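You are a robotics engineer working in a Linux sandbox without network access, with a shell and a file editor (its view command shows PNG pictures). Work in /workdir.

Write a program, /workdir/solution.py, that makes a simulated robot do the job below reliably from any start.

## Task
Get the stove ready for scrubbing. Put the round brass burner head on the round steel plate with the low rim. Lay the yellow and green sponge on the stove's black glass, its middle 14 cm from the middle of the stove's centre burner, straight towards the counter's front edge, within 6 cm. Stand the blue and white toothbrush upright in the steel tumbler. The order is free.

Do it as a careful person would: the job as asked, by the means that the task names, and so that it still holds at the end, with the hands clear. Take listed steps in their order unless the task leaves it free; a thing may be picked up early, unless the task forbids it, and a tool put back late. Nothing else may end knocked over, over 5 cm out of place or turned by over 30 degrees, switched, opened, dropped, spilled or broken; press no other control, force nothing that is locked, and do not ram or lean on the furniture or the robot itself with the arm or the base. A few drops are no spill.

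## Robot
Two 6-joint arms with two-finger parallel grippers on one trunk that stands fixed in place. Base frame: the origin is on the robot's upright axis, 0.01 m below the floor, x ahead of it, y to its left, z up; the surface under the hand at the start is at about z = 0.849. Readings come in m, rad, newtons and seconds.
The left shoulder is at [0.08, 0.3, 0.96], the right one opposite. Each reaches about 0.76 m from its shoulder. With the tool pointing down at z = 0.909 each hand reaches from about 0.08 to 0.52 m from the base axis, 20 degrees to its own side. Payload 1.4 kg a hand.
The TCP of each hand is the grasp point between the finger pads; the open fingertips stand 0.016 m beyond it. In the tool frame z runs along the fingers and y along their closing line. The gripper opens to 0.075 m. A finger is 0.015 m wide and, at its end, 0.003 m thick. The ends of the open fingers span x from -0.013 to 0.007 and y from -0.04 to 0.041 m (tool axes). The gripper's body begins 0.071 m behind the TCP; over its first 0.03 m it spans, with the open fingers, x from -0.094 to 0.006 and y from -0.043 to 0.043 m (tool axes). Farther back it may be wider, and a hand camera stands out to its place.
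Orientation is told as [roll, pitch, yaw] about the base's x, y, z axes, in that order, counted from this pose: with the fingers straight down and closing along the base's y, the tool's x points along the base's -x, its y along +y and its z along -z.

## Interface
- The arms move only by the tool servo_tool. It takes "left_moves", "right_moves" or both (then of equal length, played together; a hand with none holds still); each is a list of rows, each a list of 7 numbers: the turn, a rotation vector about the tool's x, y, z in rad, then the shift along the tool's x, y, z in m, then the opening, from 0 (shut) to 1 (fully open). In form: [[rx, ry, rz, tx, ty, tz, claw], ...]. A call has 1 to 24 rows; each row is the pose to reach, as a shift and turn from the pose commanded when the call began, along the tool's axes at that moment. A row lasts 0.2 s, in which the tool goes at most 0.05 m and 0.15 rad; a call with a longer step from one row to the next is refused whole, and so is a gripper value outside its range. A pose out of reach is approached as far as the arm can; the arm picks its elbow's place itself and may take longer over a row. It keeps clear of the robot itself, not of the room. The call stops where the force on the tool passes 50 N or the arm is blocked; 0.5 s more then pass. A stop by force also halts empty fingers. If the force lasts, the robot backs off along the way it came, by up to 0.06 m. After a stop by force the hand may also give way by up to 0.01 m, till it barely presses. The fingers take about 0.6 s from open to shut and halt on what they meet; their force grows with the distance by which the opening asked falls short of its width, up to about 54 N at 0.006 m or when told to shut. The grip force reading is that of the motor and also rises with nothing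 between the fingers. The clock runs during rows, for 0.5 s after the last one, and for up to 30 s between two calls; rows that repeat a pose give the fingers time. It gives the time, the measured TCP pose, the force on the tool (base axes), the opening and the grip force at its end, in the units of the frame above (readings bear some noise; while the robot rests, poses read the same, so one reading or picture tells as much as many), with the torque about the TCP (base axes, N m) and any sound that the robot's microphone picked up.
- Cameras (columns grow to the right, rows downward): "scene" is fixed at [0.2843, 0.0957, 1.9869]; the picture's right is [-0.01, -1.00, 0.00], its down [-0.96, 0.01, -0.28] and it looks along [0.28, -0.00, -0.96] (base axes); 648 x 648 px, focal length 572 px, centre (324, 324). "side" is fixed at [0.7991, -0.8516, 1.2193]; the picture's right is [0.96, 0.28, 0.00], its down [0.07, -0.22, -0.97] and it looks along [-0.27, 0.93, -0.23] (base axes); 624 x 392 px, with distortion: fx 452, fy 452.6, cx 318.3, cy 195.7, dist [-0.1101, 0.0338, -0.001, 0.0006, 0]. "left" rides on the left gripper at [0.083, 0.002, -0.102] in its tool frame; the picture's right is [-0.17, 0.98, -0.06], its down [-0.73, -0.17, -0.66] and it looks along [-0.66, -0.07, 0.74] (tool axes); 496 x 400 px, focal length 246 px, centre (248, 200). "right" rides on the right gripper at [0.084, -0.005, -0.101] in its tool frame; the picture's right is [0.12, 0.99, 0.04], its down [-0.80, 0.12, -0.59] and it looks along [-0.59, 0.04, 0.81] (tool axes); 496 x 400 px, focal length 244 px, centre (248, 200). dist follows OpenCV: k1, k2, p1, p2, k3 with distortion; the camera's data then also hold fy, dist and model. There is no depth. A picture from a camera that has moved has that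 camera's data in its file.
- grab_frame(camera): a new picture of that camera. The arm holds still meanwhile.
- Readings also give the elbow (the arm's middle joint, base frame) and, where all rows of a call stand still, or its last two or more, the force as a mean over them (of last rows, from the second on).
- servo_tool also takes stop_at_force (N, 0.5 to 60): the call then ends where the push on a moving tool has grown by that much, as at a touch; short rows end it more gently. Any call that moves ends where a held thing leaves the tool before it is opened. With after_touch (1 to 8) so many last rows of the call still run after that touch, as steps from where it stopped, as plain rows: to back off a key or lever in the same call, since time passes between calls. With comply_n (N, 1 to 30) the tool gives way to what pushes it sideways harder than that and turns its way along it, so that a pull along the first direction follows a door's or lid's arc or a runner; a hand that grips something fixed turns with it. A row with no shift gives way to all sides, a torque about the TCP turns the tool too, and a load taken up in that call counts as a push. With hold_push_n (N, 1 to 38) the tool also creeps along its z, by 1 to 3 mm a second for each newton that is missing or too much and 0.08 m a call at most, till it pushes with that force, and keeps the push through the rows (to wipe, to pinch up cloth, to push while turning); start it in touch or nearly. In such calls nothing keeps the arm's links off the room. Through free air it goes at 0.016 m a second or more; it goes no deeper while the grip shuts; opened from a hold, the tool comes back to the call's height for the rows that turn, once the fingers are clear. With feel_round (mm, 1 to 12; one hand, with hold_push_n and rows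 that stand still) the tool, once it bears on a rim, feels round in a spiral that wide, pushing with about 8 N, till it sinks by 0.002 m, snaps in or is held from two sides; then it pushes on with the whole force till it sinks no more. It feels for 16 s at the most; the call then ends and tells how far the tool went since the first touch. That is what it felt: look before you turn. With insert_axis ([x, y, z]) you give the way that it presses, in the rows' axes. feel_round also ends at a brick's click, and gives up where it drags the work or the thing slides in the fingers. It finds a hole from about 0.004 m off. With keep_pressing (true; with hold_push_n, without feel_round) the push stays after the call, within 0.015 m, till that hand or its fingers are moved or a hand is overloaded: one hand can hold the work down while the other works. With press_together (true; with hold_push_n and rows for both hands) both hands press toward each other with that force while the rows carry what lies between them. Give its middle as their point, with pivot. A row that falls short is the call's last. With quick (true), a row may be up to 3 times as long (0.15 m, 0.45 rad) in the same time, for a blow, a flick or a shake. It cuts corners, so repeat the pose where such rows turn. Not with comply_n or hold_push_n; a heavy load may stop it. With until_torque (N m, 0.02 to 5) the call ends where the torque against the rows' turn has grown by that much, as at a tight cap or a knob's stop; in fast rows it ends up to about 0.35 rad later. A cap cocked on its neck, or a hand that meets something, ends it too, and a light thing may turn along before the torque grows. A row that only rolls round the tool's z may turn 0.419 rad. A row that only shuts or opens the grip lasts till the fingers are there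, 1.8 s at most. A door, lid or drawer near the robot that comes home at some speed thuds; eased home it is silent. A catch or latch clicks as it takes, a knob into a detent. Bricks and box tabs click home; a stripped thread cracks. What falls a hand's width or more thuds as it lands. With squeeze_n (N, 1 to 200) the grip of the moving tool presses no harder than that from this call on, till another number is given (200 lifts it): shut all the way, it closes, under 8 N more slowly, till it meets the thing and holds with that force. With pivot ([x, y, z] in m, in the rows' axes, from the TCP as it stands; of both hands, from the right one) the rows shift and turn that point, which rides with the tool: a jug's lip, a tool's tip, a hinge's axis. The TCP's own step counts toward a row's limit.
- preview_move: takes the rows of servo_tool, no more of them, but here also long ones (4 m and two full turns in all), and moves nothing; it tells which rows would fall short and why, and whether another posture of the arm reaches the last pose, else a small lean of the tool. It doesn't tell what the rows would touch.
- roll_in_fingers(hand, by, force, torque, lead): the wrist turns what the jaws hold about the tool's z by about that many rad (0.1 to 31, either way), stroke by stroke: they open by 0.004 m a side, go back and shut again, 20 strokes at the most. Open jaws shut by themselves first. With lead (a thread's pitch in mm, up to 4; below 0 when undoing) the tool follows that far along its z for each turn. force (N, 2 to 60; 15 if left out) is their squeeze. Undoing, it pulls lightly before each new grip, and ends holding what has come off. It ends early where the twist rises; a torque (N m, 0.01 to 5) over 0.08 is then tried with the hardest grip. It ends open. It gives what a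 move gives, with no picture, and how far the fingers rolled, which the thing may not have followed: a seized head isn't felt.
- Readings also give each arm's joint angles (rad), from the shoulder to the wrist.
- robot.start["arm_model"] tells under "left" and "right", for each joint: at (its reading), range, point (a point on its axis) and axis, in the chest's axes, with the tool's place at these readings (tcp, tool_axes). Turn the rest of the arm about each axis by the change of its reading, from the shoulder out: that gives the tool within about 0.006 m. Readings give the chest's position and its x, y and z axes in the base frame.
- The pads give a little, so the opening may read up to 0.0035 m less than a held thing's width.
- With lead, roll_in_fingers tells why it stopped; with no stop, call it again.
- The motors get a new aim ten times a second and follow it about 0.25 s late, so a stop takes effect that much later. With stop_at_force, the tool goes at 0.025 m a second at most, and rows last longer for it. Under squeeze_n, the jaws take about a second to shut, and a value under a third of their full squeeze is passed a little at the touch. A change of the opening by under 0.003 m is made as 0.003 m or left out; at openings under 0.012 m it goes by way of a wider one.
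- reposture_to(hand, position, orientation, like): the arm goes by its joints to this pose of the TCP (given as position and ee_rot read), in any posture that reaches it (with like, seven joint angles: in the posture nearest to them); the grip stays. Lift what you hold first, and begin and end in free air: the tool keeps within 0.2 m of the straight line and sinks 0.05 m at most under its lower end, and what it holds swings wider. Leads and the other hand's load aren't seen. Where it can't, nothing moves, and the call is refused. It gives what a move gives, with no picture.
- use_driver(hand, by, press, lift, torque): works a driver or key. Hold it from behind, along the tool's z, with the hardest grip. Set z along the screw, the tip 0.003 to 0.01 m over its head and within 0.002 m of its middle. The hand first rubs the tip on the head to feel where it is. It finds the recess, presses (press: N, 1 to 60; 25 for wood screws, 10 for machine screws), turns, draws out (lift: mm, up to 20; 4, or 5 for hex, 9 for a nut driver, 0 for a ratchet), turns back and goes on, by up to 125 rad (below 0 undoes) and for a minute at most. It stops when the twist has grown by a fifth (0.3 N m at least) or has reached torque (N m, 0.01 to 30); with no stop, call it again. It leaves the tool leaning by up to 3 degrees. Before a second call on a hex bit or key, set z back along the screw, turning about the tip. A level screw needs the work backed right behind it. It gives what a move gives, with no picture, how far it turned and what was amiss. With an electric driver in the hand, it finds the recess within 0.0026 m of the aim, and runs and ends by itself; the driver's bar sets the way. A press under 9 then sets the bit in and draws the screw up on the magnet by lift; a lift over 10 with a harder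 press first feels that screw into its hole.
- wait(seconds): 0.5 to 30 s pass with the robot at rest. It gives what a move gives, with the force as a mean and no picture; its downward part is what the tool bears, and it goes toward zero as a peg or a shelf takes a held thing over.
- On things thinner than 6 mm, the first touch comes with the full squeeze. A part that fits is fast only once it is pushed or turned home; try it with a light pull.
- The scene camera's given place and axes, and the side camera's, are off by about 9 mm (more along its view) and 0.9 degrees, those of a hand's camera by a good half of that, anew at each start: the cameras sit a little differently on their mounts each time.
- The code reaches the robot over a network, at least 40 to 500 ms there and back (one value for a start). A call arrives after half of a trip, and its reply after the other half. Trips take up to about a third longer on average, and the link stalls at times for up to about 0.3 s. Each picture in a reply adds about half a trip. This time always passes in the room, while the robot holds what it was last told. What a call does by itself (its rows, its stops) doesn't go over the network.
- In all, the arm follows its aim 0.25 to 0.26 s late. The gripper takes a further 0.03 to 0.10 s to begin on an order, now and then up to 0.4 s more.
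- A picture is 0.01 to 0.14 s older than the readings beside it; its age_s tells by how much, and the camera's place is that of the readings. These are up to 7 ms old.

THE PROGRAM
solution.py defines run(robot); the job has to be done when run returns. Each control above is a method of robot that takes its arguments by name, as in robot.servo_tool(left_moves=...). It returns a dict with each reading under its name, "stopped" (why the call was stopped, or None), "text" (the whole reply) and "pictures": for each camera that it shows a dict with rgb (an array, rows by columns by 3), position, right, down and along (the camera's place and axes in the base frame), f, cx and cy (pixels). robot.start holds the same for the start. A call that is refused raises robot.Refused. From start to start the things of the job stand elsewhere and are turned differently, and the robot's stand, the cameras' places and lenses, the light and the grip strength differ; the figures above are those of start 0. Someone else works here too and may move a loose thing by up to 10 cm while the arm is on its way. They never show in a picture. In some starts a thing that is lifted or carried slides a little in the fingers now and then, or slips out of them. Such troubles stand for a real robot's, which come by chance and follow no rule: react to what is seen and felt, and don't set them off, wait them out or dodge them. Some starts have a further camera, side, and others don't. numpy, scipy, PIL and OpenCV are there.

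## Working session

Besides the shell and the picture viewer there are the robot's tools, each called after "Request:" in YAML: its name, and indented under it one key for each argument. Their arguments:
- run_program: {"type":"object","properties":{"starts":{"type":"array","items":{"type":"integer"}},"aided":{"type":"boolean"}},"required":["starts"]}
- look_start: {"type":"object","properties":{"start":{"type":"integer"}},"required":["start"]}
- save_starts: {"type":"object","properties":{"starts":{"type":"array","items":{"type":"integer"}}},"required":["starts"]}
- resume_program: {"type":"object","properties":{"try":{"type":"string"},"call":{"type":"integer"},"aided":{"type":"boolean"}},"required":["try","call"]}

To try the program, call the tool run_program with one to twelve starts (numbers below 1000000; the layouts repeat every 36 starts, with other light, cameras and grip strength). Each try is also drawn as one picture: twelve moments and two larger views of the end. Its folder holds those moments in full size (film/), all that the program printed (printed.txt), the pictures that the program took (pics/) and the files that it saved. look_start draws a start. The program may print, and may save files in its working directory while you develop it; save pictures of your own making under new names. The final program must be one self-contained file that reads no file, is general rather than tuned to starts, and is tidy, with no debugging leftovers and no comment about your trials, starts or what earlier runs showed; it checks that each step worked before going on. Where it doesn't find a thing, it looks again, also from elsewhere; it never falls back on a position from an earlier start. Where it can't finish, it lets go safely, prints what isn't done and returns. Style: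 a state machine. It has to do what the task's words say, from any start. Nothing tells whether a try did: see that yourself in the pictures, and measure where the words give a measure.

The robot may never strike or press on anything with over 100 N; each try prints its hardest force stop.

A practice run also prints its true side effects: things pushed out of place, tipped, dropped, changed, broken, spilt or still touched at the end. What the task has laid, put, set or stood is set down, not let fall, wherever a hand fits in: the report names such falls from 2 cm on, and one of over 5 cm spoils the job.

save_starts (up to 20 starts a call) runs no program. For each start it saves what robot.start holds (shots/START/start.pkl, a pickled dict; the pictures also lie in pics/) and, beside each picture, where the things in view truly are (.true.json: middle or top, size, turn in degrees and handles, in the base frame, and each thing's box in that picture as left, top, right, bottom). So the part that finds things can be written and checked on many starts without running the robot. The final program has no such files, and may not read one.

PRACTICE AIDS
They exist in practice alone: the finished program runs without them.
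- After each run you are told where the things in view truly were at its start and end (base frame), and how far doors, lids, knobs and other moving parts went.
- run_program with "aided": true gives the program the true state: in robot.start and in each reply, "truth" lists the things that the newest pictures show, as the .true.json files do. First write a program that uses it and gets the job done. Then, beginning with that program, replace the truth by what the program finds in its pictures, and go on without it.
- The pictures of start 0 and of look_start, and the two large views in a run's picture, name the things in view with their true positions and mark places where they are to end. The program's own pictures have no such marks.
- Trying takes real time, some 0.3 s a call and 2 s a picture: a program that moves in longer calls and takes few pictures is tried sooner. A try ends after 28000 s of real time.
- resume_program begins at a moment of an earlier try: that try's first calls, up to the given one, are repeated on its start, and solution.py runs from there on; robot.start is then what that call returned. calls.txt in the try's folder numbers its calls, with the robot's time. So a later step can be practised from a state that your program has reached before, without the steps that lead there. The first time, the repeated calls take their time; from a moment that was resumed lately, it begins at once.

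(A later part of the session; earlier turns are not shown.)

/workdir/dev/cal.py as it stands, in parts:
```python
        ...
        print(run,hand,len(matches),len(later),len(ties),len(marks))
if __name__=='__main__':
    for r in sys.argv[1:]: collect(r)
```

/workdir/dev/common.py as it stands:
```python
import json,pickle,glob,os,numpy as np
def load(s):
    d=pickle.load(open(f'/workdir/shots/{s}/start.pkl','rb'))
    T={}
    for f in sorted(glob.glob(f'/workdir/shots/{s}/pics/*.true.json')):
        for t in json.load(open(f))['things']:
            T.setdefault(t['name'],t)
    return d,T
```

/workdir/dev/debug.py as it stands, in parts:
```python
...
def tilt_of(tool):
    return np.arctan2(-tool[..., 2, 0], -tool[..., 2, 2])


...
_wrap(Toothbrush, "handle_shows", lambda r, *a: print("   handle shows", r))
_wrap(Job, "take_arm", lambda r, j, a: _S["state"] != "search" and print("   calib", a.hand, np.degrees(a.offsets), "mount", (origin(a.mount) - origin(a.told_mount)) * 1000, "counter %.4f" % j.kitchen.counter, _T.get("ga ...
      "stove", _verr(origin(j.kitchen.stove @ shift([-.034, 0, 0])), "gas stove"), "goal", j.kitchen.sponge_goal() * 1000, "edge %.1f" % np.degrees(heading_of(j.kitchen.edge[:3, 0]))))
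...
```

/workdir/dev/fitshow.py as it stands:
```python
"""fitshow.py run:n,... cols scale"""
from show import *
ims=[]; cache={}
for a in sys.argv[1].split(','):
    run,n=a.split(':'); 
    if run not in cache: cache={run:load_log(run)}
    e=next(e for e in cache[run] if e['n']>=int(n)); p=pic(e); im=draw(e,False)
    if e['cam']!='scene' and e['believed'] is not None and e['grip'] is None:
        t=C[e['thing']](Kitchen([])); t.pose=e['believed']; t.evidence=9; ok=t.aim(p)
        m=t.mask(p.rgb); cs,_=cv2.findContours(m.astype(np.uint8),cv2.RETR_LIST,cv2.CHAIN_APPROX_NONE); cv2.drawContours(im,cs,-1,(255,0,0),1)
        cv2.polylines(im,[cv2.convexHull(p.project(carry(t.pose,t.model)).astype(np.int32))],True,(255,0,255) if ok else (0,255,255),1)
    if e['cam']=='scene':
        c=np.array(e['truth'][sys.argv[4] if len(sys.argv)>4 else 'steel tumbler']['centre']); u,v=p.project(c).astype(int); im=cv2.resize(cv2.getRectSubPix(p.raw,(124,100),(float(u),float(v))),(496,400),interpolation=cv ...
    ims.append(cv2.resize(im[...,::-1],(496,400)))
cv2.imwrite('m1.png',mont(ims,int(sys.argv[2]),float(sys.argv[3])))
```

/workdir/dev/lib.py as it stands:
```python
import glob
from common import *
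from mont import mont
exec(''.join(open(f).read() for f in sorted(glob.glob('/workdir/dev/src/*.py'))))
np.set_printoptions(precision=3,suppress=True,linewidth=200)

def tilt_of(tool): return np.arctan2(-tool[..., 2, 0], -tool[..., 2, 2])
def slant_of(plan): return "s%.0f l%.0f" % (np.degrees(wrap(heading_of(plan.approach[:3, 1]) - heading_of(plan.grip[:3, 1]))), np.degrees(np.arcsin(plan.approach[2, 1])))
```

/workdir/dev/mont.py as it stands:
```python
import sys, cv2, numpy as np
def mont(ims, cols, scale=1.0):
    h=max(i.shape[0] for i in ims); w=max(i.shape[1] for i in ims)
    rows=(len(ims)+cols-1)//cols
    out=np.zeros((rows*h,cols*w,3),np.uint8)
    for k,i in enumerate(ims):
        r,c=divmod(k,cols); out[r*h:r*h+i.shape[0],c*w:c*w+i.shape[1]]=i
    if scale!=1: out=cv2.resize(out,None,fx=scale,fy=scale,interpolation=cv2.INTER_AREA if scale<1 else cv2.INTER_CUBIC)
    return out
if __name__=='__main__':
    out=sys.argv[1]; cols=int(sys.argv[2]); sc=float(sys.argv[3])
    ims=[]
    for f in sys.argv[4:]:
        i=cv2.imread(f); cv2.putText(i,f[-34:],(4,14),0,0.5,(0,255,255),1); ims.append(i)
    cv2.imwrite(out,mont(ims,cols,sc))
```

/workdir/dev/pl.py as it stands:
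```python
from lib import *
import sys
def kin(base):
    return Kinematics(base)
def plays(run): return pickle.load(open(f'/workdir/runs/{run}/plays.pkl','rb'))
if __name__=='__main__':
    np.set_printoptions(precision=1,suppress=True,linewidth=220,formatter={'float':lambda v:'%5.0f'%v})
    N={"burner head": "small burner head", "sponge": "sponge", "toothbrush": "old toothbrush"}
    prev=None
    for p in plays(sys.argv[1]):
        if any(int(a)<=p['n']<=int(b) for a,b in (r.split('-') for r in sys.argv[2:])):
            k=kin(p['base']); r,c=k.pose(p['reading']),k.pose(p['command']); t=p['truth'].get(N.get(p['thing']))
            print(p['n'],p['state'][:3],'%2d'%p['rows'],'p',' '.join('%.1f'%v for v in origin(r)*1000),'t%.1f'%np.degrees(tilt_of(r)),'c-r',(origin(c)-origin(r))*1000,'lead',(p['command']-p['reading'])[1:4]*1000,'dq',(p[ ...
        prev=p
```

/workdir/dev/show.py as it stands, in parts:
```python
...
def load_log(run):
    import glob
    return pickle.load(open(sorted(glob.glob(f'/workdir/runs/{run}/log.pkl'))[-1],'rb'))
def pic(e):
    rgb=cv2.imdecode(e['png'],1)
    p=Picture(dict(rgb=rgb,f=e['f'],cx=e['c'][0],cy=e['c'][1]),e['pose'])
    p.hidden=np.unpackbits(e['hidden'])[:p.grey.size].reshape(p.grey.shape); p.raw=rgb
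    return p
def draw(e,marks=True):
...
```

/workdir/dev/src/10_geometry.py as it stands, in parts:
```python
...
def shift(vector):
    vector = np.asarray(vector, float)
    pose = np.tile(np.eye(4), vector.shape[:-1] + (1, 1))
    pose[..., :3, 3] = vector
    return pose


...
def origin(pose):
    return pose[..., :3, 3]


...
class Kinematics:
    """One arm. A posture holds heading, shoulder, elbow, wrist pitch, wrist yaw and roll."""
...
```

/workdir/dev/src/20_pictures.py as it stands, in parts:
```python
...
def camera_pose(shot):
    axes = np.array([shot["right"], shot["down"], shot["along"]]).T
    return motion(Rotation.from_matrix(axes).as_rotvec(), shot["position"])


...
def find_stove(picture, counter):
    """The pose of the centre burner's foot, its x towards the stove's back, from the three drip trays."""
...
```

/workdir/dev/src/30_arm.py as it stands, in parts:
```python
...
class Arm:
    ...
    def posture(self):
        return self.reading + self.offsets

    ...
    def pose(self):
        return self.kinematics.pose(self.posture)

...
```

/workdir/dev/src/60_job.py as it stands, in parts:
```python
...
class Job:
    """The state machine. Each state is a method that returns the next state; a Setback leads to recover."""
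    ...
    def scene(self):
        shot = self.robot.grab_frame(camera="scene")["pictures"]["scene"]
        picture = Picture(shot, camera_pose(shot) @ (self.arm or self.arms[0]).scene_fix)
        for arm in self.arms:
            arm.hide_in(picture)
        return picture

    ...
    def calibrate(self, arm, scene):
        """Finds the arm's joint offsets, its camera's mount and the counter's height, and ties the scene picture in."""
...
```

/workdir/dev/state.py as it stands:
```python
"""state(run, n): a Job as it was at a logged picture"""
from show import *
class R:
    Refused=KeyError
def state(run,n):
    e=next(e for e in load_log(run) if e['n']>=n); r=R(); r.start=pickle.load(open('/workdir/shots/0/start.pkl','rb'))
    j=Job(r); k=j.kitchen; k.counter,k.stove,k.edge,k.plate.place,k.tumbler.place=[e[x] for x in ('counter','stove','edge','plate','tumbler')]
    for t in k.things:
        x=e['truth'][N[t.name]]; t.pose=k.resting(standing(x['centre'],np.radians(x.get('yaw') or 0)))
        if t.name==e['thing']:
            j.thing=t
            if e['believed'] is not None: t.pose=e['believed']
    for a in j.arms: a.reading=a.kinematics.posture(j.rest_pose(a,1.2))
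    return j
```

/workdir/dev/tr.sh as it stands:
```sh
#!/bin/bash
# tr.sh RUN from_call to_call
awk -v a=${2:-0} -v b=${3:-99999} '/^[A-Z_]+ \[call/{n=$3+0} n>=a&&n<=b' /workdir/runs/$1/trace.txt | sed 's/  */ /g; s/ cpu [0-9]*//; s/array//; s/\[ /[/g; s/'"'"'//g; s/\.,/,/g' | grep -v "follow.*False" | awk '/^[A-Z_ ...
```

Request:
run_program:
  starts: [15,22,19,20,21,23,25,27,28,29]
  aided: true

```text
start 15: the program ran to its end; ended at 257 s after 178 calls; force stops 0; side effects: none; picture: runs/018_start15/film.png
truly, at the start (base frame, m): small burner head middle [0.72, -0.06, 0.944], turned -106.0 degrees; steel plate middle [0.437, -0.304, 0.845], turned -83.0 degrees; sponge middle [0.42, -0.012, 0.848]; gas stove middle [0.869, -0.101, 0.889], turned -106.0 degrees; old toothbrush middle [0.353, -0.614, 0.84], turned 75.0 degrees; steel tumbler middle [0.443, -0.545, 0.878], turned 73.0 degrees; top stove unit pan drawer middle [0.57, -0.251, 0.712], slid to 0.0 (shut 0.0, open 0.475); medium burner knob middle [0.64, -0.109, 0.892], turned to 0.0 degrees (shut 0.0, open 170.0); medium burner drip tray middle [0.726, -0.314, 0.93], turned -106.0 degrees; small burner knob middle [0.658, -0.045, 0.892], turned to 0.0 degrees (shut 0.0, open 170.0); basin of soapy water middle [0.732, 0.51, 0.874], turned -91.0 degrees; large burner knob middle [0.676, 0.018, 0.892], turned to 0.0 degrees (shut 0.0, open 170.0); middle stove unit pan drawer middle [0.564, -0.25, 0.477], slid to 0.0 (shut 0.0, open 0.475)
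truly, at the end (base frame, m): small burner head middle [0.401, -0.303, 0.848], turned -110.0 degrees; steel plate middle [0.437, -0.304, 0.845], turned -83.0 degrees; sponge middle [0.751, -0.095, 0.948]; gas stove middle [0.869, -0.101, 0.889], turned -106.0 degrees; old toothbrush middle [0.461, -0.558, 0.931], turned -47.0 degrees; steel tumbler middle [0.443, -0.545, 0.878], turned 73.0 degrees
truly, parts that move: top stove unit pan drawer slides from 0 (shut) to 475 (open) mm: 0 at the start, 0 to 0 on the way, 0 at the end; medium burner knob turns from 0 (shut) to 170 (open) degrees: 0 at the start, 0 to 0 on the way, 0 at the end; small burner knob turns from 0 (shut) to 170 (open) degrees: 0 at the start, 0 to 0 on the way, 0 at the end; large burner knob turns from 0 (shut) to 170 (open) degrees: 0 at the start, 0 to 0 on the way, 0 at the end; middle stove unit pan drawer slides from 0 (shut) to 475 (open) mm: 0 at the start, 0 to 0 on the way, 0 at the end; right vessel cupboard door turns from 0 (shut) to 108 (open) degrees: 0 at the start, 0 to 0 on the way, 0 at the end
   ~moved old toothbrush [0.464, -0.088, 0.84] [0.543, -0.122, 0.84] call 136
RESULT head 36 z3 t0 | sponge 12 b151 z116 | brush 22 z99 t82 tumbler t0 | tries 2 1 3

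start 22: the program ran to its end; ended at 596 s after 250 calls; force stops 0; side effects: toothbrush was dropped, not set down; picture: runs/018_start22/film.png
truly, at the start (base frame, m): small burner head middle [0.723, 0.121, 0.948], turned -85.0 degrees; steel plate middle [0.509, -0.065, 0.849], turned -72.0 degrees; sponge middle [0.436, 0.167, 0.852]; gas stove middle [0.878, 0.136, 0.893], turned -85.0 degrees; old toothbrush middle [0.512, -0.399, 0.844], turned 13.0 degrees; steel tumbler middle [0.513, -0.323, 0.882], turned -172.0 degrees; large burner knob middle [0.655, 0.179, 0.896], turned to 0.0 degrees (shut 0.0, open 170.0); small burner knob middle [0.661, 0.113, 0.896], turned to 0.0 degrees (shut 0.0, open 170.0); medium burner knob middle [0.667, 0.048, 0.896], turned to 0.0 degrees (shut 0.0, open 170.0); large burner drip tray middle [0.776, 0.369, 0.934], turned -85.0 degrees; top stove unit pan drawer middle [0.637, -0.009, 0.716], slid to 0.0 (shut 0.0, open 0.475); right vessel cupboard door middle [0.406, 0.406, 0.451], turned to 0.0 degrees (shut 0.0, open 108.0)
truly, at the end (base frame, m): small burner head middle [0.498, -0.056, 0.852], turned -115.0 degrees; steel plate middle [0.509, -0.065, 0.849], turned -72.0 degrees; sponge middle [0.76, 0.126, 0.952]; gas stove middle [0.878, 0.136, 0.893], turned -85.0 degrees; old toothbrush middle [0.651, -0.343, 0.844], turned 22.0 degrees; steel tumbler middle [0.513, -0.323, 0.882], turned -172.0 degrees
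truly, parts that move: large burner knob turns from 0 (shut) to 170 (open) degrees: 0 at the start, 0 to 0 on the way, 0 at the end; small burner knob turns from 0 (shut) to 170 (open) degrees: 0 at the start, 0 to 0 on the way, 0 at the end; medium burner knob turns from 0 (shut) to 170 (open) degrees: 0 at the start, 0 to 0 on the way, 0 at the end; top stove unit pan drawer slides from 0 (shut) to 475 (open) mm: 0 at the start, 0 to 0 on the way, 0 at the end; right vessel cupboard door turns from 0 (shut) to 108 (open) degrees: 0 at the start, 0 to 0 on the way, 0 at the end; middle stove unit pan drawer slides from 0 (shut) to 475 (open) mm: 0 at the start, 0 to 0 on the way, 0 at the end; lighter button slides from 0 (shut) to 16 (open) mm: -0 at the start, -0 to -0 on the way, -0 at the end
Setback: no grip brings the toothbrush to its place
Setback: no grip brings the toothbrush to its place
Setback: no grip brings the toothbrush to its place
Setback: no grip brings the toothbrush to its place
The toothbrush is NOT upright in the tumbler.
RESULT head 14 z3 t0 | sponge 13 b152 z116 | brush 139 z8 t11 tumbler t0 | tries 2 1 10

start 19: the program ran to its end; ended at 240 s after 180 calls; force stops 0; side effects: none; picture: runs/018_start19/film.png
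truly, at the start (base frame, m): small burner head middle [0.773, 0.317, 0.945], turned -90.0 degrees; steel plate middle [0.472, 0.071, 0.846], turned 4.0 degrees; sponge middle [0.467, 0.315, 0.85]; gas stove middle [0.928, 0.319, 0.89], turned -90.0 degrees; old toothbrush middle [0.35, -0.237, 0.842], turned 85.0 degrees; steel tumbler middle [0.464, -0.223, 0.879], turned -44.0 degrees; top stove unit pan drawer middle [0.588, 0.161, 0.714], slid to 0.0 (shut 0.0, open 0.475); small burner knob middle [0.71, 0.315, 0.893], turned to 0.0 degrees (shut 0.0, open 170.0); medium burner knob middle [0.71, 0.249, 0.893], turned to 0.0 degrees (shut 0.0, open 170.0); large burner knob middle [0.71, 0.381, 0.893], turned to 0.0 degrees (shut 0.0, open 170.0)
truly, at the end (base frame, m): small burner head middle [0.466, 0.082, 0.849], turned -121.0 degrees; steel plate middle [0.472, 0.071, 0.846], turned 4.0 degrees; sponge middle [0.814, 0.333, 0.95]; gas stove middle [0.928, 0.319, 0.89], turned -90.0 degrees; old toothbrush middle [0.484, -0.22, 0.923], turned 17.0 degrees; steel tumbler middle [0.463, -0.223, 0.879], turned -44.0 degrees
truly, parts that move: top stove unit pan drawer slides from 0 (shut) to 475 (open) mm: 0 at the start, 0 to 0 on the way, 0 at the end; small burner knob turns from 0 (shut) to 170 (open) degrees: 0 at the start, 0 to 0 on the way, 0 at the end; medium burner knob turns from 0 (shut) to 170 (open) degrees: 0 at the start, 0 to 0 on the way, 0 at the end; large burner knob turns from 0 (shut) to 170 (open) degrees: 0 at the start, 0 to 0 on the way, 0 at the end; middle stove unit pan drawer slides from 0 (shut) to 475 (open) mm: 0 at the start, 0 to 0 on the way, 0 at the end; lighter button slides from 0 (shut) to 16 (open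) mm: -0 at the start, -0 to -0 on the way, -0 at the end
   ~moved old toothbrush [0.35, -0.237, 0.842] [0.351, -0.184, 0.842] call 132
   ~moved old toothbrush [0.351, -0.184, 0.842] [0.351, -0.173, 0.842] call 133
   ~moved old toothbrush [0.351, -0.173, 0.842] [0.352, -0.165, 0.842] call 134
RESULT head 13 z3 t0 | sponge 9 b149 z117 | brush 21 z90 t62 tumbler t0 | tries 3 1 4

start 20: the program ran to its end; ended at 295 s after 219 calls; force stops 0; side effects: none; picture: runs/018_start20/film.png
truly, at the start (base frame, m): small burner head middle [0.744, 0.46, 0.951], turned -73.0 degrees; steel plate middle [0.482, 0.276, 0.852], turned -4.0 degrees; sponge middle [0.527, 0.483, 0.856]; gas stove middle [0.892, 0.507, 0.896], turned -73.0 degrees; old toothbrush middle [0.397, -0.026, 0.848], turned 93.0 degrees; steel tumbler middle [0.545, -0.001, 0.886], turned 145.0 degrees; top stove unit pan drawer middle [0.574, 0.313, 0.72], slid to 0.0 (shut 0.0, open 0.475); medium burner knob middle [0.704, 0.377, 0.899], turned to 0.0 degrees (shut 0.0, open 170.0); small burner knob middle [0.684, 0.44, 0.899], turned to 0.0 degrees (shut 0.0, open 170.0); large burner knob middle [0.665, 0.503, 0.899], turned to 0.0 degrees (shut 0.0, open 170.0); pan support middle [0.712, -0.427, 0.865], turned -7.0 degrees; middle stove unit pan drawer middle [0.568, 0.313, 0.484], slid to 0.0 (shut 0.0, open 0.475)
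truly, at the end (base frame, m): small burner head middle [0.469, 0.286, 0.855], turned -83.0 degrees; steel plate middle [0.482, 0.276, 0.852], turned -4.0 degrees; sponge middle [0.774, 0.501, 0.956]; gas stove middle [0.892, 0.507, 0.896], turned -73.0 degrees; old toothbrush middle [0.563, 0.012, 0.938], turned 28.0 degrees; steel tumbler middle [0.545, -0.001, 0.886], turned 145.0 degrees
truly, parts that move: top stove unit pan drawer slides from 0 (shut) to 475 (open) mm: 0 at the start, 0 to 0 on the way, 0 at the end; medium burner knob turns from 0 (shut) to 170 (open) degrees: 0 at the start, 0 to 0 on the way, 0 at the end; small burner knob turns from 0 (shut) to 170 (open) degrees: 0 at the start, 0 to 0 on the way, 0 at the end; large burner knob turns from 0 (shut) to 170 (open) degrees: 0 at the start, 0 to 0 on the way, 0 at the end; middle stove unit pan drawer slides from 0 (shut) to 475 (open) mm: 0 at the start, 0 to 0 on the way, 0 at the end; lighter button slides from 0 (shut) to 16 (open) mm: -0 at the start, -0 to -0 on the way, -0 at the end
Setback: the left arm stopped short (stopped in row 5 (left hand): the held thing left the tool; the commanded
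RESULT head 16 z3 t0 | sponge 13 b151 z117 | brush 22 z99 t85 tumbler t0 | tries 3 2 2

start 21: the program ran to its end; ended at 338 s after 212 calls; force stops 0; side effects: none; picture: runs/018_start21/film.png
truly, at the start (base frame, m): small burner head middle [0.701, 0.376, 0.96], turned -85.0 degrees; steel plate middle [0.409, 0.125, 0.861], turned 120.0 degrees; sponge middle [0.507, 0.359, 0.864]; gas stove middle [0.855, 0.39, 0.905], turned -85.0 degrees; old toothbrush middle [0.325, -0.242, 0.857], turned 94.0 degrees; steel tumbler middle [0.526, -0.091, 0.894], turned -169.0 degrees; medium burner knob middle [0.643, 0.303, 0.908], turned to 0.0 degrees (shut 0.0, open 170.0); small burner knob middle [0.638, 0.369, 0.908], turned to 0.0 degrees (shut 0.0, open 170.0); large burner knob middle [0.632, 0.434, 0.908], turned to 0.0 degrees (shut 0.0, open 170.0); pan support middle [0.598, -0.546, 0.874], turned -107.0 degrees; pan support middle [0.786, -0.398, 0.874], turned -161.0 degrees; pan support middle [0.797, -0.209, 0.874], turned -82.0 degrees; medium burner drip tray middle [0.796, 0.14, 0.946], turned -85.0 degrees
truly, at the end (base frame, m): small burner head middle [0.422, 0.114, 0.864], turned 2.0 degrees; steel plate middle [0.409, 0.125, 0.861], turned 120.0 degrees; sponge middle [0.734, 0.39, 0.964]; gas stove middle [0.855, 0.39, 0.905], turned -85.0 degrees; old toothbrush middle [0.554, -0.081, 0.947], turned 32.0 degrees; steel tumbler middle [0.533, -0.089, 0.894], turned -168.0 degrees
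truly, parts that move: medium burner knob turns from 0 (shut) to 170 (open) degrees: 0 at the start, 0 to 0 on the way, -0 at the end; small burner knob turns from 0 (shut) to 170 (open) degrees: 0 at the start, 0 to 0.7 on the way, 0.7 at the end; large burner knob turns from 0 (shut) to 170 (open) degrees: 0 at the start, 0 to 0 on the way, 0 at the end; lighter button slides from 0 (shut) to 16 (open) mm: -0 at the start, -0 to -0 on the way, -0 at the end
Setback: the left arm stopped short (stopped in row 7 (left hand): the held thing left the tool; the commanded
Setback: the burner head is not where it was seen
RESULT head 17 z3 t0 | sponge 15 b155 z116 | brush 22 z99 t85 tumbler t0 | tries 5 1 2

start 23: the program ran to its end; ended at 343 s after 218 calls; force stops 0; side effects: none; picture: runs/018_start23/film.png
truly, at the start (base frame, m): small burner head middle [0.731, 0.207, 0.952], turned -83.0 degrees; steel plate middle [0.44, -0.001, 0.853], turned -99.0 degrees; sponge middle [0.492, 0.237, 0.857]; gas stove middle [0.885, 0.227, 0.897], turned -83.0 degrees; old toothbrush middle [0.366, -0.234, 0.849], turned 90.0 degrees; steel tumbler middle [0.492, -0.247, 0.887], turned 60.0 degrees; large burner knob middle [0.661, 0.263, 0.9], turned to 0.0 degrees (shut 0.0, open 170.0); small burner knob middle [0.669, 0.197, 0.9], turned to 0.0 degrees (shut 0.0, open 170.0); medium burner knob middle [0.677, 0.132, 0.9], turned to 0.0 degrees (shut 0.0, open 170.0); top stove unit pan drawer middle [0.564, 0.065, 0.721], slid to 0.0 (shut 0.0, open 0.475); large burner drip tray middle [0.776, 0.456, 0.939], turned -83.0 degrees
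truly, at the end (base frame, m): small burner head middle [0.442, -0.003, 0.856], turned -19.0 degrees; steel plate middle [0.44, -0.001, 0.853], turned -99.0 degrees; sponge middle [0.765, 0.22, 0.957]; gas stove middle [0.885, 0.227, 0.897], turned -83.0 degrees; old toothbrush middle [0.424, -0.169, 0.866], turned 76.0 degrees; steel tumbler middle [0.492, -0.247, 0.887], turned 60.0 degrees
truly, parts that move: large burner knob turns from 0 (shut) to 170 (open) degrees: 0 at the start, 0 to 0 on the way, 0 at the end; small burner knob turns from 0 (shut) to 170 (open) degrees: 0 at the start, 0 to 0.1 on the way, 0.1 at the end; medium burner knob turns from 0 (shut) to 170 (open) degrees: 0 at the start, 0 to 0 on the way, -0 at the end; top stove unit pan drawer slides from 0 (shut) to 475 (open) mm: 0 at the start, 0 to 0 on the way, 0 at the end; middle stove unit pan drawer slides from 0 (shut) to 475 (open) mm: 0 at the start, 0 to 0 on the way, 0 at the end
Setback: the left arm stopped short (stopped in row 6 (left hand): the held thing left the tool; the commanded
Setback: the right arm stopped short (stopped in row 11 (right hand): the held thing left the tool; the comman
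The toothbrush is NOT upright in the tumbler.
RESULT head 3 z3 t0 | sponge 15 b154 z117 | brush 103 z26 t19 tumbler t0 | tries 3 1 13

start 25: the program ran to its end; ended at 295 s after 192 calls; force stops 0; side effects: none; picture: runs/018_start25/film.png
truly, at the start (base frame, m): small burner head middle [0.787, 0.287, 0.96], turned -82.0 degrees; steel plate middle [0.522, 0.053, 0.861], turned 24.0 degrees; sponge middle [0.597, 0.351, 0.864]; gas stove middle [0.94, 0.31, 0.905], turned -82.0 degrees; old toothbrush middle [0.494, -0.259, 0.856], turned 154.0 degrees; steel tumbler middle [0.539, -0.168, 0.894], turned -85.0 degrees; large burner knob middle [0.715, 0.342, 0.908], turned to 0.0 degrees (shut 0.0, open 170.0); small burner knob middle [0.724, 0.276, 0.908], turned to 0.0 degrees (shut 0.0, open 170.0); medium burner knob middle [0.733, 0.211, 0.908], turned to 0.0 degrees (shut 0.0, open 170.0); top stove unit pan drawer middle [0.659, 0.129, 0.728], slid to 0.0 (shut 0.0, open 0.475); pan support middle [0.744, -0.577, 0.874], turned -42.0 degrees
truly, at the end (base frame, m): small burner head middle [0.787, 0.287, 0.96], turned -82.0 degrees; steel plate middle [0.522, 0.053, 0.861], turned 24.0 degrees; sponge middle [0.597, 0.351, 0.864]; gas stove middle [0.94, 0.31, 0.905], turned -82.0 degrees; old toothbrush middle [0.549, -0.147, 0.938], turned 70.0 degrees; steel tumbler middle [0.541, -0.168, 0.894], turned -85.0 degrees
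truly, parts that move: large burner knob turns from 0 (shut) to 170 (open) degrees: 0 at the start, 0 to 0 on the way, 0 at the end; small burner knob turns from 0 (shut) to 170 (open) degrees: 0 at the start, 0 to 0 on the way, 0 at the end; medium burner knob turns from 0 (shut) to 170 (open) degrees: 0 at the start, 0 to 0 on the way, 0 at the end; top stove unit pan drawer slides from 0 (shut) to 475 (open) mm: 0 at the start, 0 to 0 on the way, 0 at the end
Setback: no grip brings the sponge to its place
Setback: no grip brings the sponge to its place
Setback: no grip brings the sponge to its place
The burner head is NOT on the plate.
The sponge is NOT on the glass before the centre burner.
RESULT head 354 z99 t0 | sponge 240 b378 z16 | brush 22 z90 t63 tumbler t0 | tries 12 8 2

start 27: the program ran to its end; ended at 250 s after 122 calls; force stops 0; side effects: none; picture: runs/018_start27/film.png
truly, at the start (base frame, m): small burner head middle [0.728, -0.01, 0.952], turned -97.0 degrees; steel plate middle [0.478, -0.207, 0.853], turned -106.0 degrees; sponge middle [0.43, 0.037, 0.856]; gas stove middle [0.882, -0.027, 0.897], turned -97.0 degrees; old toothbrush middle [0.355, -0.536, 0.848], turned -135.0 degrees; steel tumbler middle [0.496, -0.417, 0.886], turned -77.0 degrees; top stove unit pan drawer middle [0.601, -0.131, 0.72], slid to 0.0 (shut 0.0, open 0.475); medium burner knob middle [0.657, -0.07, 0.9], turned to 0.0 degrees (shut 0.0, open 170.0); large burner knob middle [0.673, 0.061, 0.9], turned to 0.0 degrees (shut 0.0, open 170.0); medium burner drip tray middle [0.774, -0.26, 0.938], turned -97.0 degrees; small burner knob middle [0.665, -0.005, 0.9], turned to 0.0 degrees (shut 0.0, open 170.0); right vessel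 cupboard door middle [0.454, 0.321, 0.455], turned to 0.0 degrees (shut 0.0, open 108.0); large burner drip tray middle [0.831, 0.221, 0.938], turned -97.0 degrees
truly, at the end (base frame, m): small burner head middle [0.728, -0.01, 0.952], turned -97.0 degrees; steel plate middle [0.478, -0.207, 0.853], turned -106.0 degrees; sponge middle [0.43, 0.037, 0.856]; gas stove middle [0.882, -0.027, 0.897], turned -97.0 degrees; old toothbrush middle [0.516, -0.427, 0.939], turned -45.0 degrees; steel tumbler middle [0.496, -0.417, 0.886], turned -77.0 degrees
truly, parts that move: top stove unit pan drawer slides from 0 (shut) to 475 (open) mm: 0 at the start, 0 to 0 on the way, 0 at the end; medium burner knob turns from 0 (shut) to 170 (open) degrees: 0 at the start, 0 to 0 on the way, 0 at the end; large burner knob turns from 0 (shut) to 170 (open) degrees: 0 at the start, 0 to 0 on the way, 0 at the end; small burner knob turns from 0 (shut) to 170 (open) degrees: 0 at the start, 0 to 0 on the way, 0 at the end; right vessel cupboard door turns from 0 (shut) to 108 (open) degrees: 0 at the start, 0 to 0 on the way, 0 at the end
Setback: no grip brings the sponge to its place
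Setback: no grip brings the sponge to its place
Setback: no grip brings the sponge to its place
The burner head is NOT on the plate.
The sponge is NOT on the glass before the centre burner.
RESULT head 318 z99 t0 | sponge 351 b491 z16 | brush 22 z99 t84 tumbler t0 | tries 12 8 1

start 28: the program ran to its end; ended at 356 s after 192 calls; force stops 0; side effects: sponge was let fall 2 cm into its place; picture: runs/018_start28/film.png
truly, at the start (base frame, m): small burner head middle [0.643, 0.486, 0.95], turned -86.0 degrees; steel plate middle [0.454, 0.291, 0.851], turned 179.0 degrees; sponge middle [0.43, 0.512, 0.854]; gas stove middle [0.798, 0.498, 0.895], turned -86.0 degrees; old toothbrush middle [0.343, -0.059, 0.846], turned -84.0 degrees; steel tumbler middle [0.465, -0.024, 0.884], turned 83.0 degrees; pan support middle [0.673, -0.436, 0.864], turned -66.0 degrees; lighter button middle [0.652, -0.538, 0.849], slid to -0.0 (shut 0.0, open 0.016); large burner knob middle [0.576, 0.546, 0.898], turned to 0.0 degrees (shut 0.0, open 170.0); gas lighter middle [0.659, -0.633, 0.849], turned -86.0 degrees; small burner knob middle [0.58, 0.48, 0.898], turned to 0.0 degrees (shut 0.0, open 170.0); medium burner knob middle [0.584, 0.414, 0.898], turned to 0.0 degrees (shut 0.0, open 170.0)
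truly, at the end (base frame, m): small burner head middle [0.681, 0.529, 0.95], turned -85.0 degrees; steel plate middle [0.454, 0.291, 0.851], turned 179.0 degrees; sponge middle [0.688, 0.477, 0.965]; gas stove middle [0.798, 0.498, 0.895], turned -86.0 degrees; old toothbrush middle [0.48, -0.01, 0.928], turned 44.0 degrees; steel tumbler middle [0.465, -0.025, 0.884], turned 83.0 degrees
truly, parts that move: lighter button slides from 0 (shut) to 16 (open) mm: -0 at the start, -0 to -0 on the way, -0 at the end; large burner knob turns from 0 (shut) to 170 (open) degrees: 0 at the start, 0 to 0 on the way, 0 at the end; small burner knob turns from 0 (shut) to 170 (open) degrees: 0 at the start, 0 to 0 on the way, 0 at the end; medium burner knob turns from 0 (shut) to 170 (open) degrees: 0 at the start, 0 to 0 on the way, 0 at the end; top stove unit pan drawer slides from 0 (shut) to 475 (open) mm: 0 at the start, 0 to 0 on the way, 0 at the end; middle stove unit pan drawer slides from 0 (shut) to 475 (open) mm: 0 at the start, 0 to 0 on the way, 0 at the end
   ~moved small burner head [0.643, 0.486, 0.95] [0.675, 0.526, 0.95] call 30
Setback: the burner head is not where it was seen
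Setback: the burner head is not where it was seen
The burner head is NOT on the plate.
RESULT head 329 z99 t0 | sponge 14 b146 z127 | brush 21 z90 t62 tumbler t0 | tries 3 2 3

start 29: the program ran to its end; ended at 283 s after 156 calls; force stops 0; side effects: none; picture: runs/018_start29/film.png
truly, at the start (base frame, m): small burner head middle [0.734, 0.021, 0.947], turned -94.0 degrees; steel plate middle [0.484, -0.164, 0.848], turned -169.0 degrees; sponge middle [0.601, 0.052, 0.851]; gas stove middle [0.889, 0.011, 0.892], turned -94.0 degrees; old toothbrush middle [0.404, -0.435, 0.843], turned -5.0 degrees; steel tumbler middle [0.573, -0.447, 0.881], turned 27.0 degrees; top stove unit pan drawer middle [0.612, -0.105, 0.715], slid to 0.0 (shut 0.0, open 0.475); large burner knob middle [0.676, 0.09, 0.894], turned to 0.0 degrees (shut 0.0, open 170.0); medium burner knob middle [0.666, -0.042, 0.894], turned to 0.0 degrees (shut 0.0, open 170.0); small burner knob middle [0.671, 0.024, 0.894], turned to 0.0 degrees (shut 0.0, open 170.0); medium burner drip tray middle [0.791, -0.227, 0.933], turned -94.0 degrees; large burner drip tray middle [0.827, 0.257, 0.933], turned -94.0 degrees; right vessel cupboard door middle [0.446, 0.34, 0.45], turned to 0.0 degrees (shut 0.0, open 108.0)
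truly, at the end (base frame, m): small burner head middle [0.734, 0.021, 0.947], turned -94.0 degrees; steel plate middle [0.484, -0.164, 0.848], turned -169.0 degrees; sponge middle [0.601, 0.052, 0.851]; gas stove middle [0.889, 0.011, 0.892], turned -94.0 degrees; old toothbrush middle [0.592, -0.458, 0.924], turned -28.0 degrees; steel tumbler middle [0.573, -0.447, 0.881], turned 27.0 degrees
truly, parts that move: top stove unit pan drawer slides from 0 (shut) to 475 (open) mm: 0 at the start, 0 to 0 on the way, 0 at the end; large burner knob turns from 0 (shut) to 170 (open) degrees: 0 at the start, 0 to 0 on the way, 0 at the end; medium burner knob turns from 0 (shut) to 170 (open) degrees: 0 at the start, 0 to 0 on the way, 0 at the end; small burner knob turns from 0 (shut) to 170 (open) degrees: 0 at the start, 0 to 0 on the way, 0 at the end; right vessel cupboard door turns from 0 (shut) to 108 (open) degrees: 0 at the start, 0 to 0 on the way, 0 at the end
Setback: no grip brings the sponge to its place
Setback: no grip brings the sponge to its place
Setback: no grip brings the sponge to its place
The burner head is NOT on the plate.
The sponge is NOT on the glass before the centre burner.
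RESULT head 311 z99 t0 | sponge 185 b325 z16 | brush 22 z89 t61 tumbler t0 | tries 13 8 2
```

```bash
cd /workdir/dev; for s in 25 27 29; do echo "== $s"; grep -E "calib|plan|aim|anchor|Setback|found" ../runs/018_start$s/trace.txt | sed 's/  */ /g; s/array//; s/'"'"'//g' | cut -c1-150 | head -13; done
```

```text
== 25
 found plate [ 2.8 -14. ] tumbler [ 0.9 -15.5] | burner err [ 6.4 -16.4 -8. ] | sponge err [ 7.4 -15.5 -7.5] | toothb err [ -1.6 -16.5 -7.5] yaw -1
 plan burner head (cost 4.10, left, tilt 75, x -0.004, q, ([-2., 64., 44., -3., 0., 0.]), skew 0 lean 0, stop, None)
 calib left [ 0. 0.2 0.1 -0.7 -0.8 0.1] mount [ 7.6 -0.9 0.9] counter 0.8428 [0.848, 0.962] ties 102 stove [ 2.8 -0.4] goal [836.6 309.1 942.8] edge 2
 found plate [ 1. -2.6] tumbler [ 3.3 -4.7] | burner err [ 2.5 0.5 -5.2] | sponge err [ 1.7 -1. -4.7] | toothb err [ 2.6 -4.9 -4.7] yaw -1
 plan burner head (cost 4.18, left, tilt 78, x -0.004, q, ([ -5., 65., 44., -7., -21., -5.]), skew 17 lean 0, stop, None)
 aim True misfit 0.42 scale 0.997 err [12.1 3.3 -1.1]
 anchor [-7.7 -2.3 -3.3]
 plan burner head (cost 5.06, left, tilt 81, x -0.004, q, ([ -5., 68., 41., -9., -22., -4.]), skew 17 lean 0, stop, None)
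 aim True misfit 0.28 scale 1.000 err [ 5.5 4.1 -4.4]
 anchor [-7.7 -2.3 -3.3]
 aim False misfit 3.39 scale 0.997 err [ 5.5 4.1 -4.4]
Setback: the burner head is gone from under the hand
 found plate [ 1. -2.6] tumbler [ 3.3 -4.7] | burner err [ 2.5 0.5 -5.2] | sponge err [ 1.3 -0.6 -4.7] | toothb err [ 2.6 -4.9 -4.7] yaw -1
== 27
 found plate [ 8.9 -5.5] tumbler [ 4.2 -6.8] | burner err [ 7.2 -5.7 0. ] | sponge err [10.5 -5.9 0.5] | toothb err [ 3.1 -9.2 0.5] yaw -0
 plan burner head (cost 4.32, left, tilt 78, x -0.004, q, ([-25., 68., 40., -6., -0., -0.]), skew 0 lean 0, stop, None)
 calib left [ 0. 1. 1.1 4.3 -1.7 0.1] mount [ 2. 1. -0.6] counter 0.8259 [0.84, 0.954] ties 108 stove [ 27.1 -10.3] goal [803.8 -24.8 925.9] edge -6.8
 found plate [ 10.8 -19.1] tumbler [ 10. -30.1] | burner err [ 17.1 -9.9 -14.1] | sponge err [ 9.7 -12.1 -13.6] | toothb err [ 4.5 -36.4 -13.6] yaw -0
 plan burner head (cost 4.07, right, tilt 75, x -0.004, q, ([22., 68., 41., -3., 0., 0.]), skew 0 lean 0, stop, None)
 calib right [ 0. 0.3 0. -3.2 1.3 -1.4] mount [-0.9 2.7 -0.4] counter 0.8382 [0.84, 0.954] ties 169 stove [-0.9 -3.9] goal [775.8 -18.2 938.2] edge -7
 found plate [ 0.2 -2.8] tumbler [-2.2 -2.2] | burner err [-0.5 -3.6 -1.8] | sponge err [ 4. -3.7 -1.3] | toothb err [-4.8 -3.5 -1.3] yaw -0
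 plan burner head (cost 3.85, left, tilt 75, x -0.004, q, ([-26., 57., 59., -11., 0., 0.]), skew 0 lean 0, stop, None)
 calib left [ 0. 1. 1.1 4.3 -1.7 0.1] mount [ 2. 1. -0.6] counter 0.8259 [0.84, 0.954] ties 169 stove [ 27.1 -10.3] goal [803.8 -24.8 925.9] edge -6.8
 found plate [ 10.8 -19.1] tumbler [ 10. -30.1] | burner err [ 17.1 -9.9 -14.1] | sponge err [ 9.5 -12.2 -13.6] | toothb err [ 4.5 -36.4 -13.6] yaw -0
 plan burner head (cost 4.68, right, tilt 78, x -0.004, q, ([22., 71., 38., -7., -0., -0.]), skew 0 lean 0, stop, None)
 calib right [ 0. 0.3 0. -3.2 1.3 -1.4] mount [-0.9 2.7 -0.4] counter 0.8382 [0.84, 0.954] ties 169 stove [-0.9 -5.9] goal [775.8 -20.2 938.2] edge -7
 found plate [ 0.2 -2.8] tumbler [-2.2 -2.2] | burner err [-0.5 -3.6 -1.8] | sponge err [ 4. -3.7 -1.3] | toothb err [-4.8 -3.5 -1.3] yaw -0
== 29
 found plate [-20.2 8.6] tumbler [-21.3 7.9] | burner err [-16.7 4.3 5. ] | sponge err [-18.2 7.7 5.5] | toothb err [-23.2 10.9 5.5] yaw 5
 plan burner head (cost 2.72, left, tilt 69, x -0.004, q, ([-23., 60., 47., 4., 0., 0.]), skew 0 lean 0, stop, None)
 calib left [-0. -0.1 0.2 2.9 1.7 3.6] mount [-6.6 7.4 6.6] counter 0.8309 [0.835, 0.949] ties 91 stove [ 0.4 -3.2] goal [783.8 16. 930.9] edge -4.4
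 found plate [ 0.5 -6.2] tumbler [ 0.5 -10.3] | burner err [ 3.7 -7.6 -4.1] | sponge err [ 1.5 -5.4 -3.6] | toothb err [ -0.5 -12.7 -3.6] yaw 1
 plan burner head (cost 8.41, left, tilt 75, x -0.004, q, ([-23., 61., 52., -8., 0., -0.]), skew 0 lean 0, stop, None)
 aim True misfit 0.46 scale 0.998 err [ 8.1 -6.1 0.5]
 plan burner head None
Setback: no grip brings the burner head to its place
 found plate [ 0.5 -6.2] tumbler [ 0.5 -10.3] | burner err [ 3.7 -7.6 -4.1] | sponge err [ 1.5 -5.4 -3.6] | toothb err [ -0.7 -13.5 -3.6] yaw -0
 plan burner head (cost 8.41, left, tilt 75, x -0.004, q, ([-23., 61., 52., -8., 0., -0.]), skew 0 lean 0, stop, None)
 aim True misfit 0.41 scale 0.998 err [ 7.6 -6.1 0.7]
 plan burner head None
Setback: no grip brings the burner head to its place
```

```bash
cd /workdir/dev; cat > slips.py <<'E'
"""slips.py RUNS: the calls before each loss"""
from pl import *
N={"burner head": "small burner head", "sponge": "sponge", "toothbrush": "old toothbrush"}
np.set_printoptions(formatter={'float':lambda v:'%.0f'%v})
for run in sys.argv[1:]:
    run=run.split('/')[-1]; P=plays(run)
    for i,p in enumerate(P):
        if p['held'] and p['opening']<.002 and P[i-1]['opening']>.002:
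            print(run,p['thing'])
            for q in P[i-4:i+1]:
                tool=Kinematics(q['true_base']).pose(q['reading']+q['offsets']); t=q['truth'][N[p['thing']]]
                print('  ',q['n'],q['state'][:3],q['rows'],origin(tool)*1000,'t%.0f'%np.degrees(tilt_of(tool)),'o%.1f g%.0f'%(q['opening']*1000,q['grip']),np.array(t['centre'])*1000,t.get('tilt'))
E
python3 slips.py ../runs/018_*
```

```text
018_start20 burner head
   47 gra 1 [748 461 952] t70 o75.0 g0 [744 460 951] 0
   48 gra 1 [749 461 951] t71 o75.0 g0 [744 460 951] 0
   49 gra 1 [748 460 951] t70 o75.0 g0 [744 460 951] 0
   50 gra 3 [748 460 951] t70 o67.8 g40 [744 460 952] 0
   52 rec 6 [751 461 991] t71 o0.0 g4 [746 461 951] 0
018_start21 burner head
   44 gra 1 [703 381 964] t55 o75.1 g0 [701 376 960] 0
   45 gra 1 [699 381 965] t54 o75.1 g0 [701 376 960] 0
   46 gra 3 [697 380 965] t54 o67.9 g41 [699 378 960] 0
   47 gra 5 [698 380 999] t54 o67.9 g40 [700 377 995] 0
   49 rec 6 [623 296 1019] t53 o0.0 g0 [560 333 875] 41
018_start22 toothbrush
   211 gra 3 [549 -386 857] t10 o7.0 g35 [512 -390 845] 13
   212 gra 1 [549 -386 857] t10 o14.0 g0 [512 -390 844] 11
   213 gra 3 [549 -385 857] t10 o7.3 g9 [512 -389 844] 12
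   214 gra 6 [548 -386 887] t10 o7.3 g8 [510 -388 874] 12
   216 rec 6 [592 -345 1094] t69 o0.0 g14 [651 -343 844] 11
018_start23 burner head
   48 gra 1 [735 206 957] t62 o74.9 g0 [731 207 952] 0
   49 gra 1 [730 207 959] t61 o74.9 g0 [731 207 952] 0
   50 gra 3 [729 207 959] t60 o67.4 g40 [729 208 953] 1
   51 gra 5 [728 207 988] t59 o67.4 g41 [728 208 981] 1
   53 rec 6 [650 142 999] t58 o0.0 g0 [518 213 861] 21
018_start23 toothbrush
   165 gra 3 [365 -199 856] t0 o7.9 g31 [364 -234 849] 0
   166 gra 1 [363 -199 856] t0 o14.9 g0 [364 -234 849] 0
   167 gra 3 [365 -199 856] t1 o8.2 g5 [364 -234 849] 0
   168 gra 5 [362 -195 885] t0 o8.2 g5 [362 -232 878] 1
   170 rec 6 [433 -195 1007] t23 o0.0 g0 [424 -169 866] 19
```

```bash
cd /workdir/dev; W=125 ./tr.sh 018_start28 26 56 | cut -c1-330; python3 show.py 018_start28 list | cut -c230-520; python3 cal.py 018_start27 2>&1 | tail -3; sed -n 1,12p cal.py
```

```text
SURVE 26: found plate [-0.7 -8.6] tumbler [-1.4 -11.7] | burner err [2.5 -2.8 -1.2] | sponge err [-0.6 -5.2 -0.7] | toothb err [-3.5 -;
CHOOS 28: plan burner head (cost 0.80, left, tilt 45, x -0.005, q, ([17, 49, 50, 36, -0, -0.]), skew 0 lean 0, stop, None);
APPRO 28: ~moved small burner head [0.643, 0.486, 0.95] [0.675, 0.526, 0.95] call 30; aim False misfit 3.20 scale 1.006 err [-29.5 -42.8 -1.2]; aim False misfit 2.82 scale 1.008 err [-29.5 -42.8 -1.2];Setback: the burner head is not where it was seen;
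RECOV 33:
SURVE 34: found plate [-0.7 -8.6] tumbler [-1.4 -11.7] | burner err [-12. -15.3 -1.2] | sponge err [-0.6 -5.2 -0.7] | toothb err [-3.5;
CHOOS 36: plan burner head (cost 1.05, left, tilt 51, x -0.005, q, ([19, 51, 51, 27, 0, 0.]), skew 0 lean 0, stop, None);
APPRO 36: aim False misfit 3.71 scale 1.009 err [-12. -15.3 -1.2]; aim False misfit 3.08 scale 1.010 err [-12. -15.3 -1.2];Setback: the burner head is not where it was seen;
RECOV 41:
SURVE 42: found plate [-0.7 -8.6] tumbler [-1.4 -11.7] | burner None | sponge err [-0.8 -4.9 -0.7] | toothb err [-3.5 -13.3 -0.7] yaw ;
SEARC 44: found plate [-0.7 -8.6] tumbler [-1.4 -11.7] | burner None | sponge err [-0.8 -4.9 -0.7] | toothb err [-3.5 -13.3 -0.7] yaw ; found plate [-0.7 -8.6] tumbler [-1.4 -11.7] | burner None | sponge err [-0.8 -4.9 -0.7] | toothb err [-3.5 -13.3 -0.7] yaw ; found plate [-0.7 -8.6] tumbler [-1.4 -11.7] | burner None | sponge 
', 's'), (31, 'appro', 'l'), (33, 'appro', 'l'), (36, 'surve', 's'), (39, 'appro', 'l'), (41, 'appro', 'l'), (44, 'surve', 's'), (45, 'searc', 's'), (47, 'searc', 'l'), (49, 'searc', 'l'), (51, 'searc', 'l'), (53, 'searc', 'l'), (55, 'searc', 'l'), (57, 'searc', 'l'), (59, 'searc', 'l'), (6
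  File "/workdir/dev/cal.py", line 35, in collect
    mount=next(inverse(e['tool'])@e['pose'] for e in L if e['cam']==hand and e['n']>first)
StopIteration
"""Collects calibration data from runs: cal.py RUN... -> cal/RUN_hand.pkl"""
from show import *
from pl import kin, plays
import os
os.makedirs('cal',exist_ok=True)
MID={"burner head": 0.012, "sponge": 0.0165, "toothbrush": 0.0085}
def collect(run):
    L=load_log(run); P=plays(run)
    for hand in ('left','right'):
        ps=[p for p in P if p['hand']==hand]
        if not np.any(ps[-1]['offsets']): continue
        first=next(p['n'] for p in ps if np.any(p['offsets'])); k=kin(ps[0]['base']); off=ps[-1]['offsets']
```

```bash
cd /workdir/dev; python3 fitshow.py 018_start28:39,018_start28:41,018_start28:36,018_start25:38 4 0.75 "small burner head"
```

```text
(no output)
```

View /workdir/dev/m1.png

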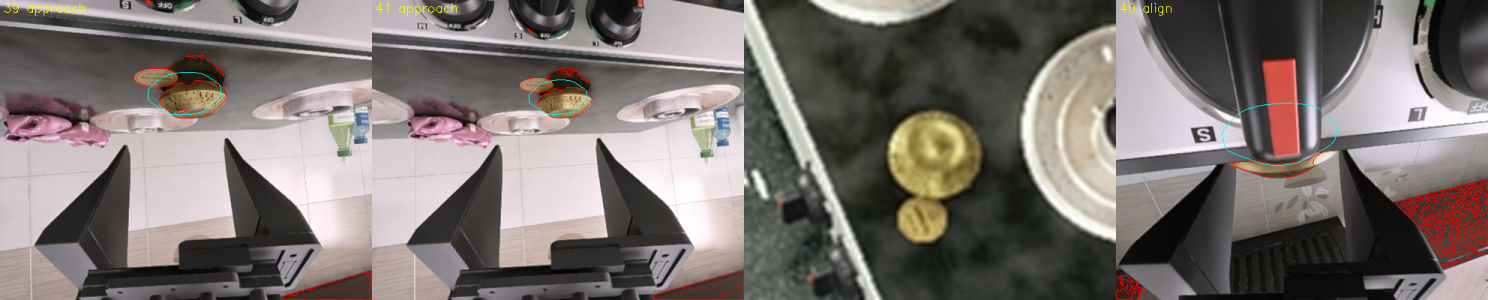

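```bash
cd /workdir/dev; cat > recal.py <<'E'
"""recal.py RUNS: repeats each calibration from the logged pictures"""
from state import *
import lib
def recal(run,hand,L):
    es=[e for e in L if e['cam']==hand and e['state'] in('choose','search')]
    if not es: return
    k0=L.index(es[0]); es=list(itertools.takewhile(lambda e:e['cam']==hand,L[k0:]))[:9]; sc=L[k0-1]
    r=R(); s=run.split('start')[1]; r.start=pickle.load(open(f'/workdir/shots/{s}/start.pkl','rb'))
    j=Job(r); k=j.kitchen; e=es[0]; k.counter,k.stove,k.edge,k.plate.place,k.tumbler.place=[e[x] for x in ('counter','stove','edge','plate','tumbler')]
    a=j.arms[hand=='right']; it=iter(es)
    def look():
        e=next(it); a.reading=a.nominal.posture(e['tool']); return pic(e)
    a.look=look; a.set_claw=j.go=lambda *x:None; j.calibration_poses=lambda a:[0]*it.__length_hint__()
    scene=pic(sc); scene.pose=camera_pose(r.start['pictures']['scene']); info={}
    f=lib.speckle_matches; lib.speckle_matches=lambda *x:info.setdefault('m',f(*x))
    g=lib.robust_fit
    def rf(mis,sp):
        p=g(mis,sp); info.setdefault('res',mis(p)); return p
    lib.robust_fit=rf
    j.calibrate(a,scene); lib.speckle_matches=f; lib.robust_fit=g
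    st=e['truth']['gas stove']; stove=find_stove(scene,a.counter)
    return dict(arm=a,info=info,es=es,counter=1000*(a.counter-st['foot_top_z'][0]),stove=1000*(origin(stove@shift([-.034,0,0]))-st['centre'])[:2])
if __name__=='__main__':
    np.set_printoptions(formatter={'float':lambda v:'%.1f'%v})
    for run in sys.argv[1:]:
        run=run.split('/')[-1]; L=load_log(run)
        for hand in('left','right'):
            r=recal(run,hand,L)
            if r:
                res=r['info']['res']; print(run,hand,'n',len(r['es']),'pairs',len(r['info']['m']),'res %.2f'%(4*np.median(np.abs(res[:-4]))),'tips',res[-4:]*.5,np.degrees(r['arm'].offsets[1:]),'counter %.1f'%r['counter'],r['stove'])
                if len(sys.argv)==2 and hand=='left': cv2.imwrite('m1.png',mont([draw(e)[...,::-1] for e in r['es']],4,.6))
E
python3 recal.py 018_start27; for r in ../runs/01[68]_*; do grep calib $r/trace.txt | sort -u -k2,2 | sed 's/.*counter//; s/[][,]//g' | awk '{printf "%.0f(%.0f,%.0f) ", ($1-$2)*1000, $7, $8}'; done
```

```text
018_start27 left n 8 pairs 21 res 0.44 tips [4.3 6.7 0.2 8.5] [1.0 1.1 4.3 -1.7 0.1] counter -14.1 [27.1 -10.3]
018_start27 right n 8 pairs 21 res 0.56 tips [0.2 0.7 -3.0 0.1] [0.3 0.0 -3.2 1.3 -1.4] counter -1.8 [-0.9 -3.9]
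-5(-10,1) -6(-7,-2) -2(4,-2) -2(-5,-8) -3(-5,8) -3(-12,6) -4(-2,7) -4(3,0) -1(-2,-9) -4(-2,2) -5(-11,-7) -5(3,-8) -2(1,4) -3(-13,7) -3(7,-0) -6(-0,1) -4(-4,8) -4(1,7) -3(-2,2) -3(1,1) -3(3,-4) -4(-2,-11) -2(-1,2) -3(1,-6) -5(1,-9) -4(-3,-8) -2(-4,-12) -5(3,-0) -4(6,-18) -14(27,-10) -2(-1,-4) -1(3,-6) -5(-4,9) -4(0,-3) -4(-1,-1) 
```

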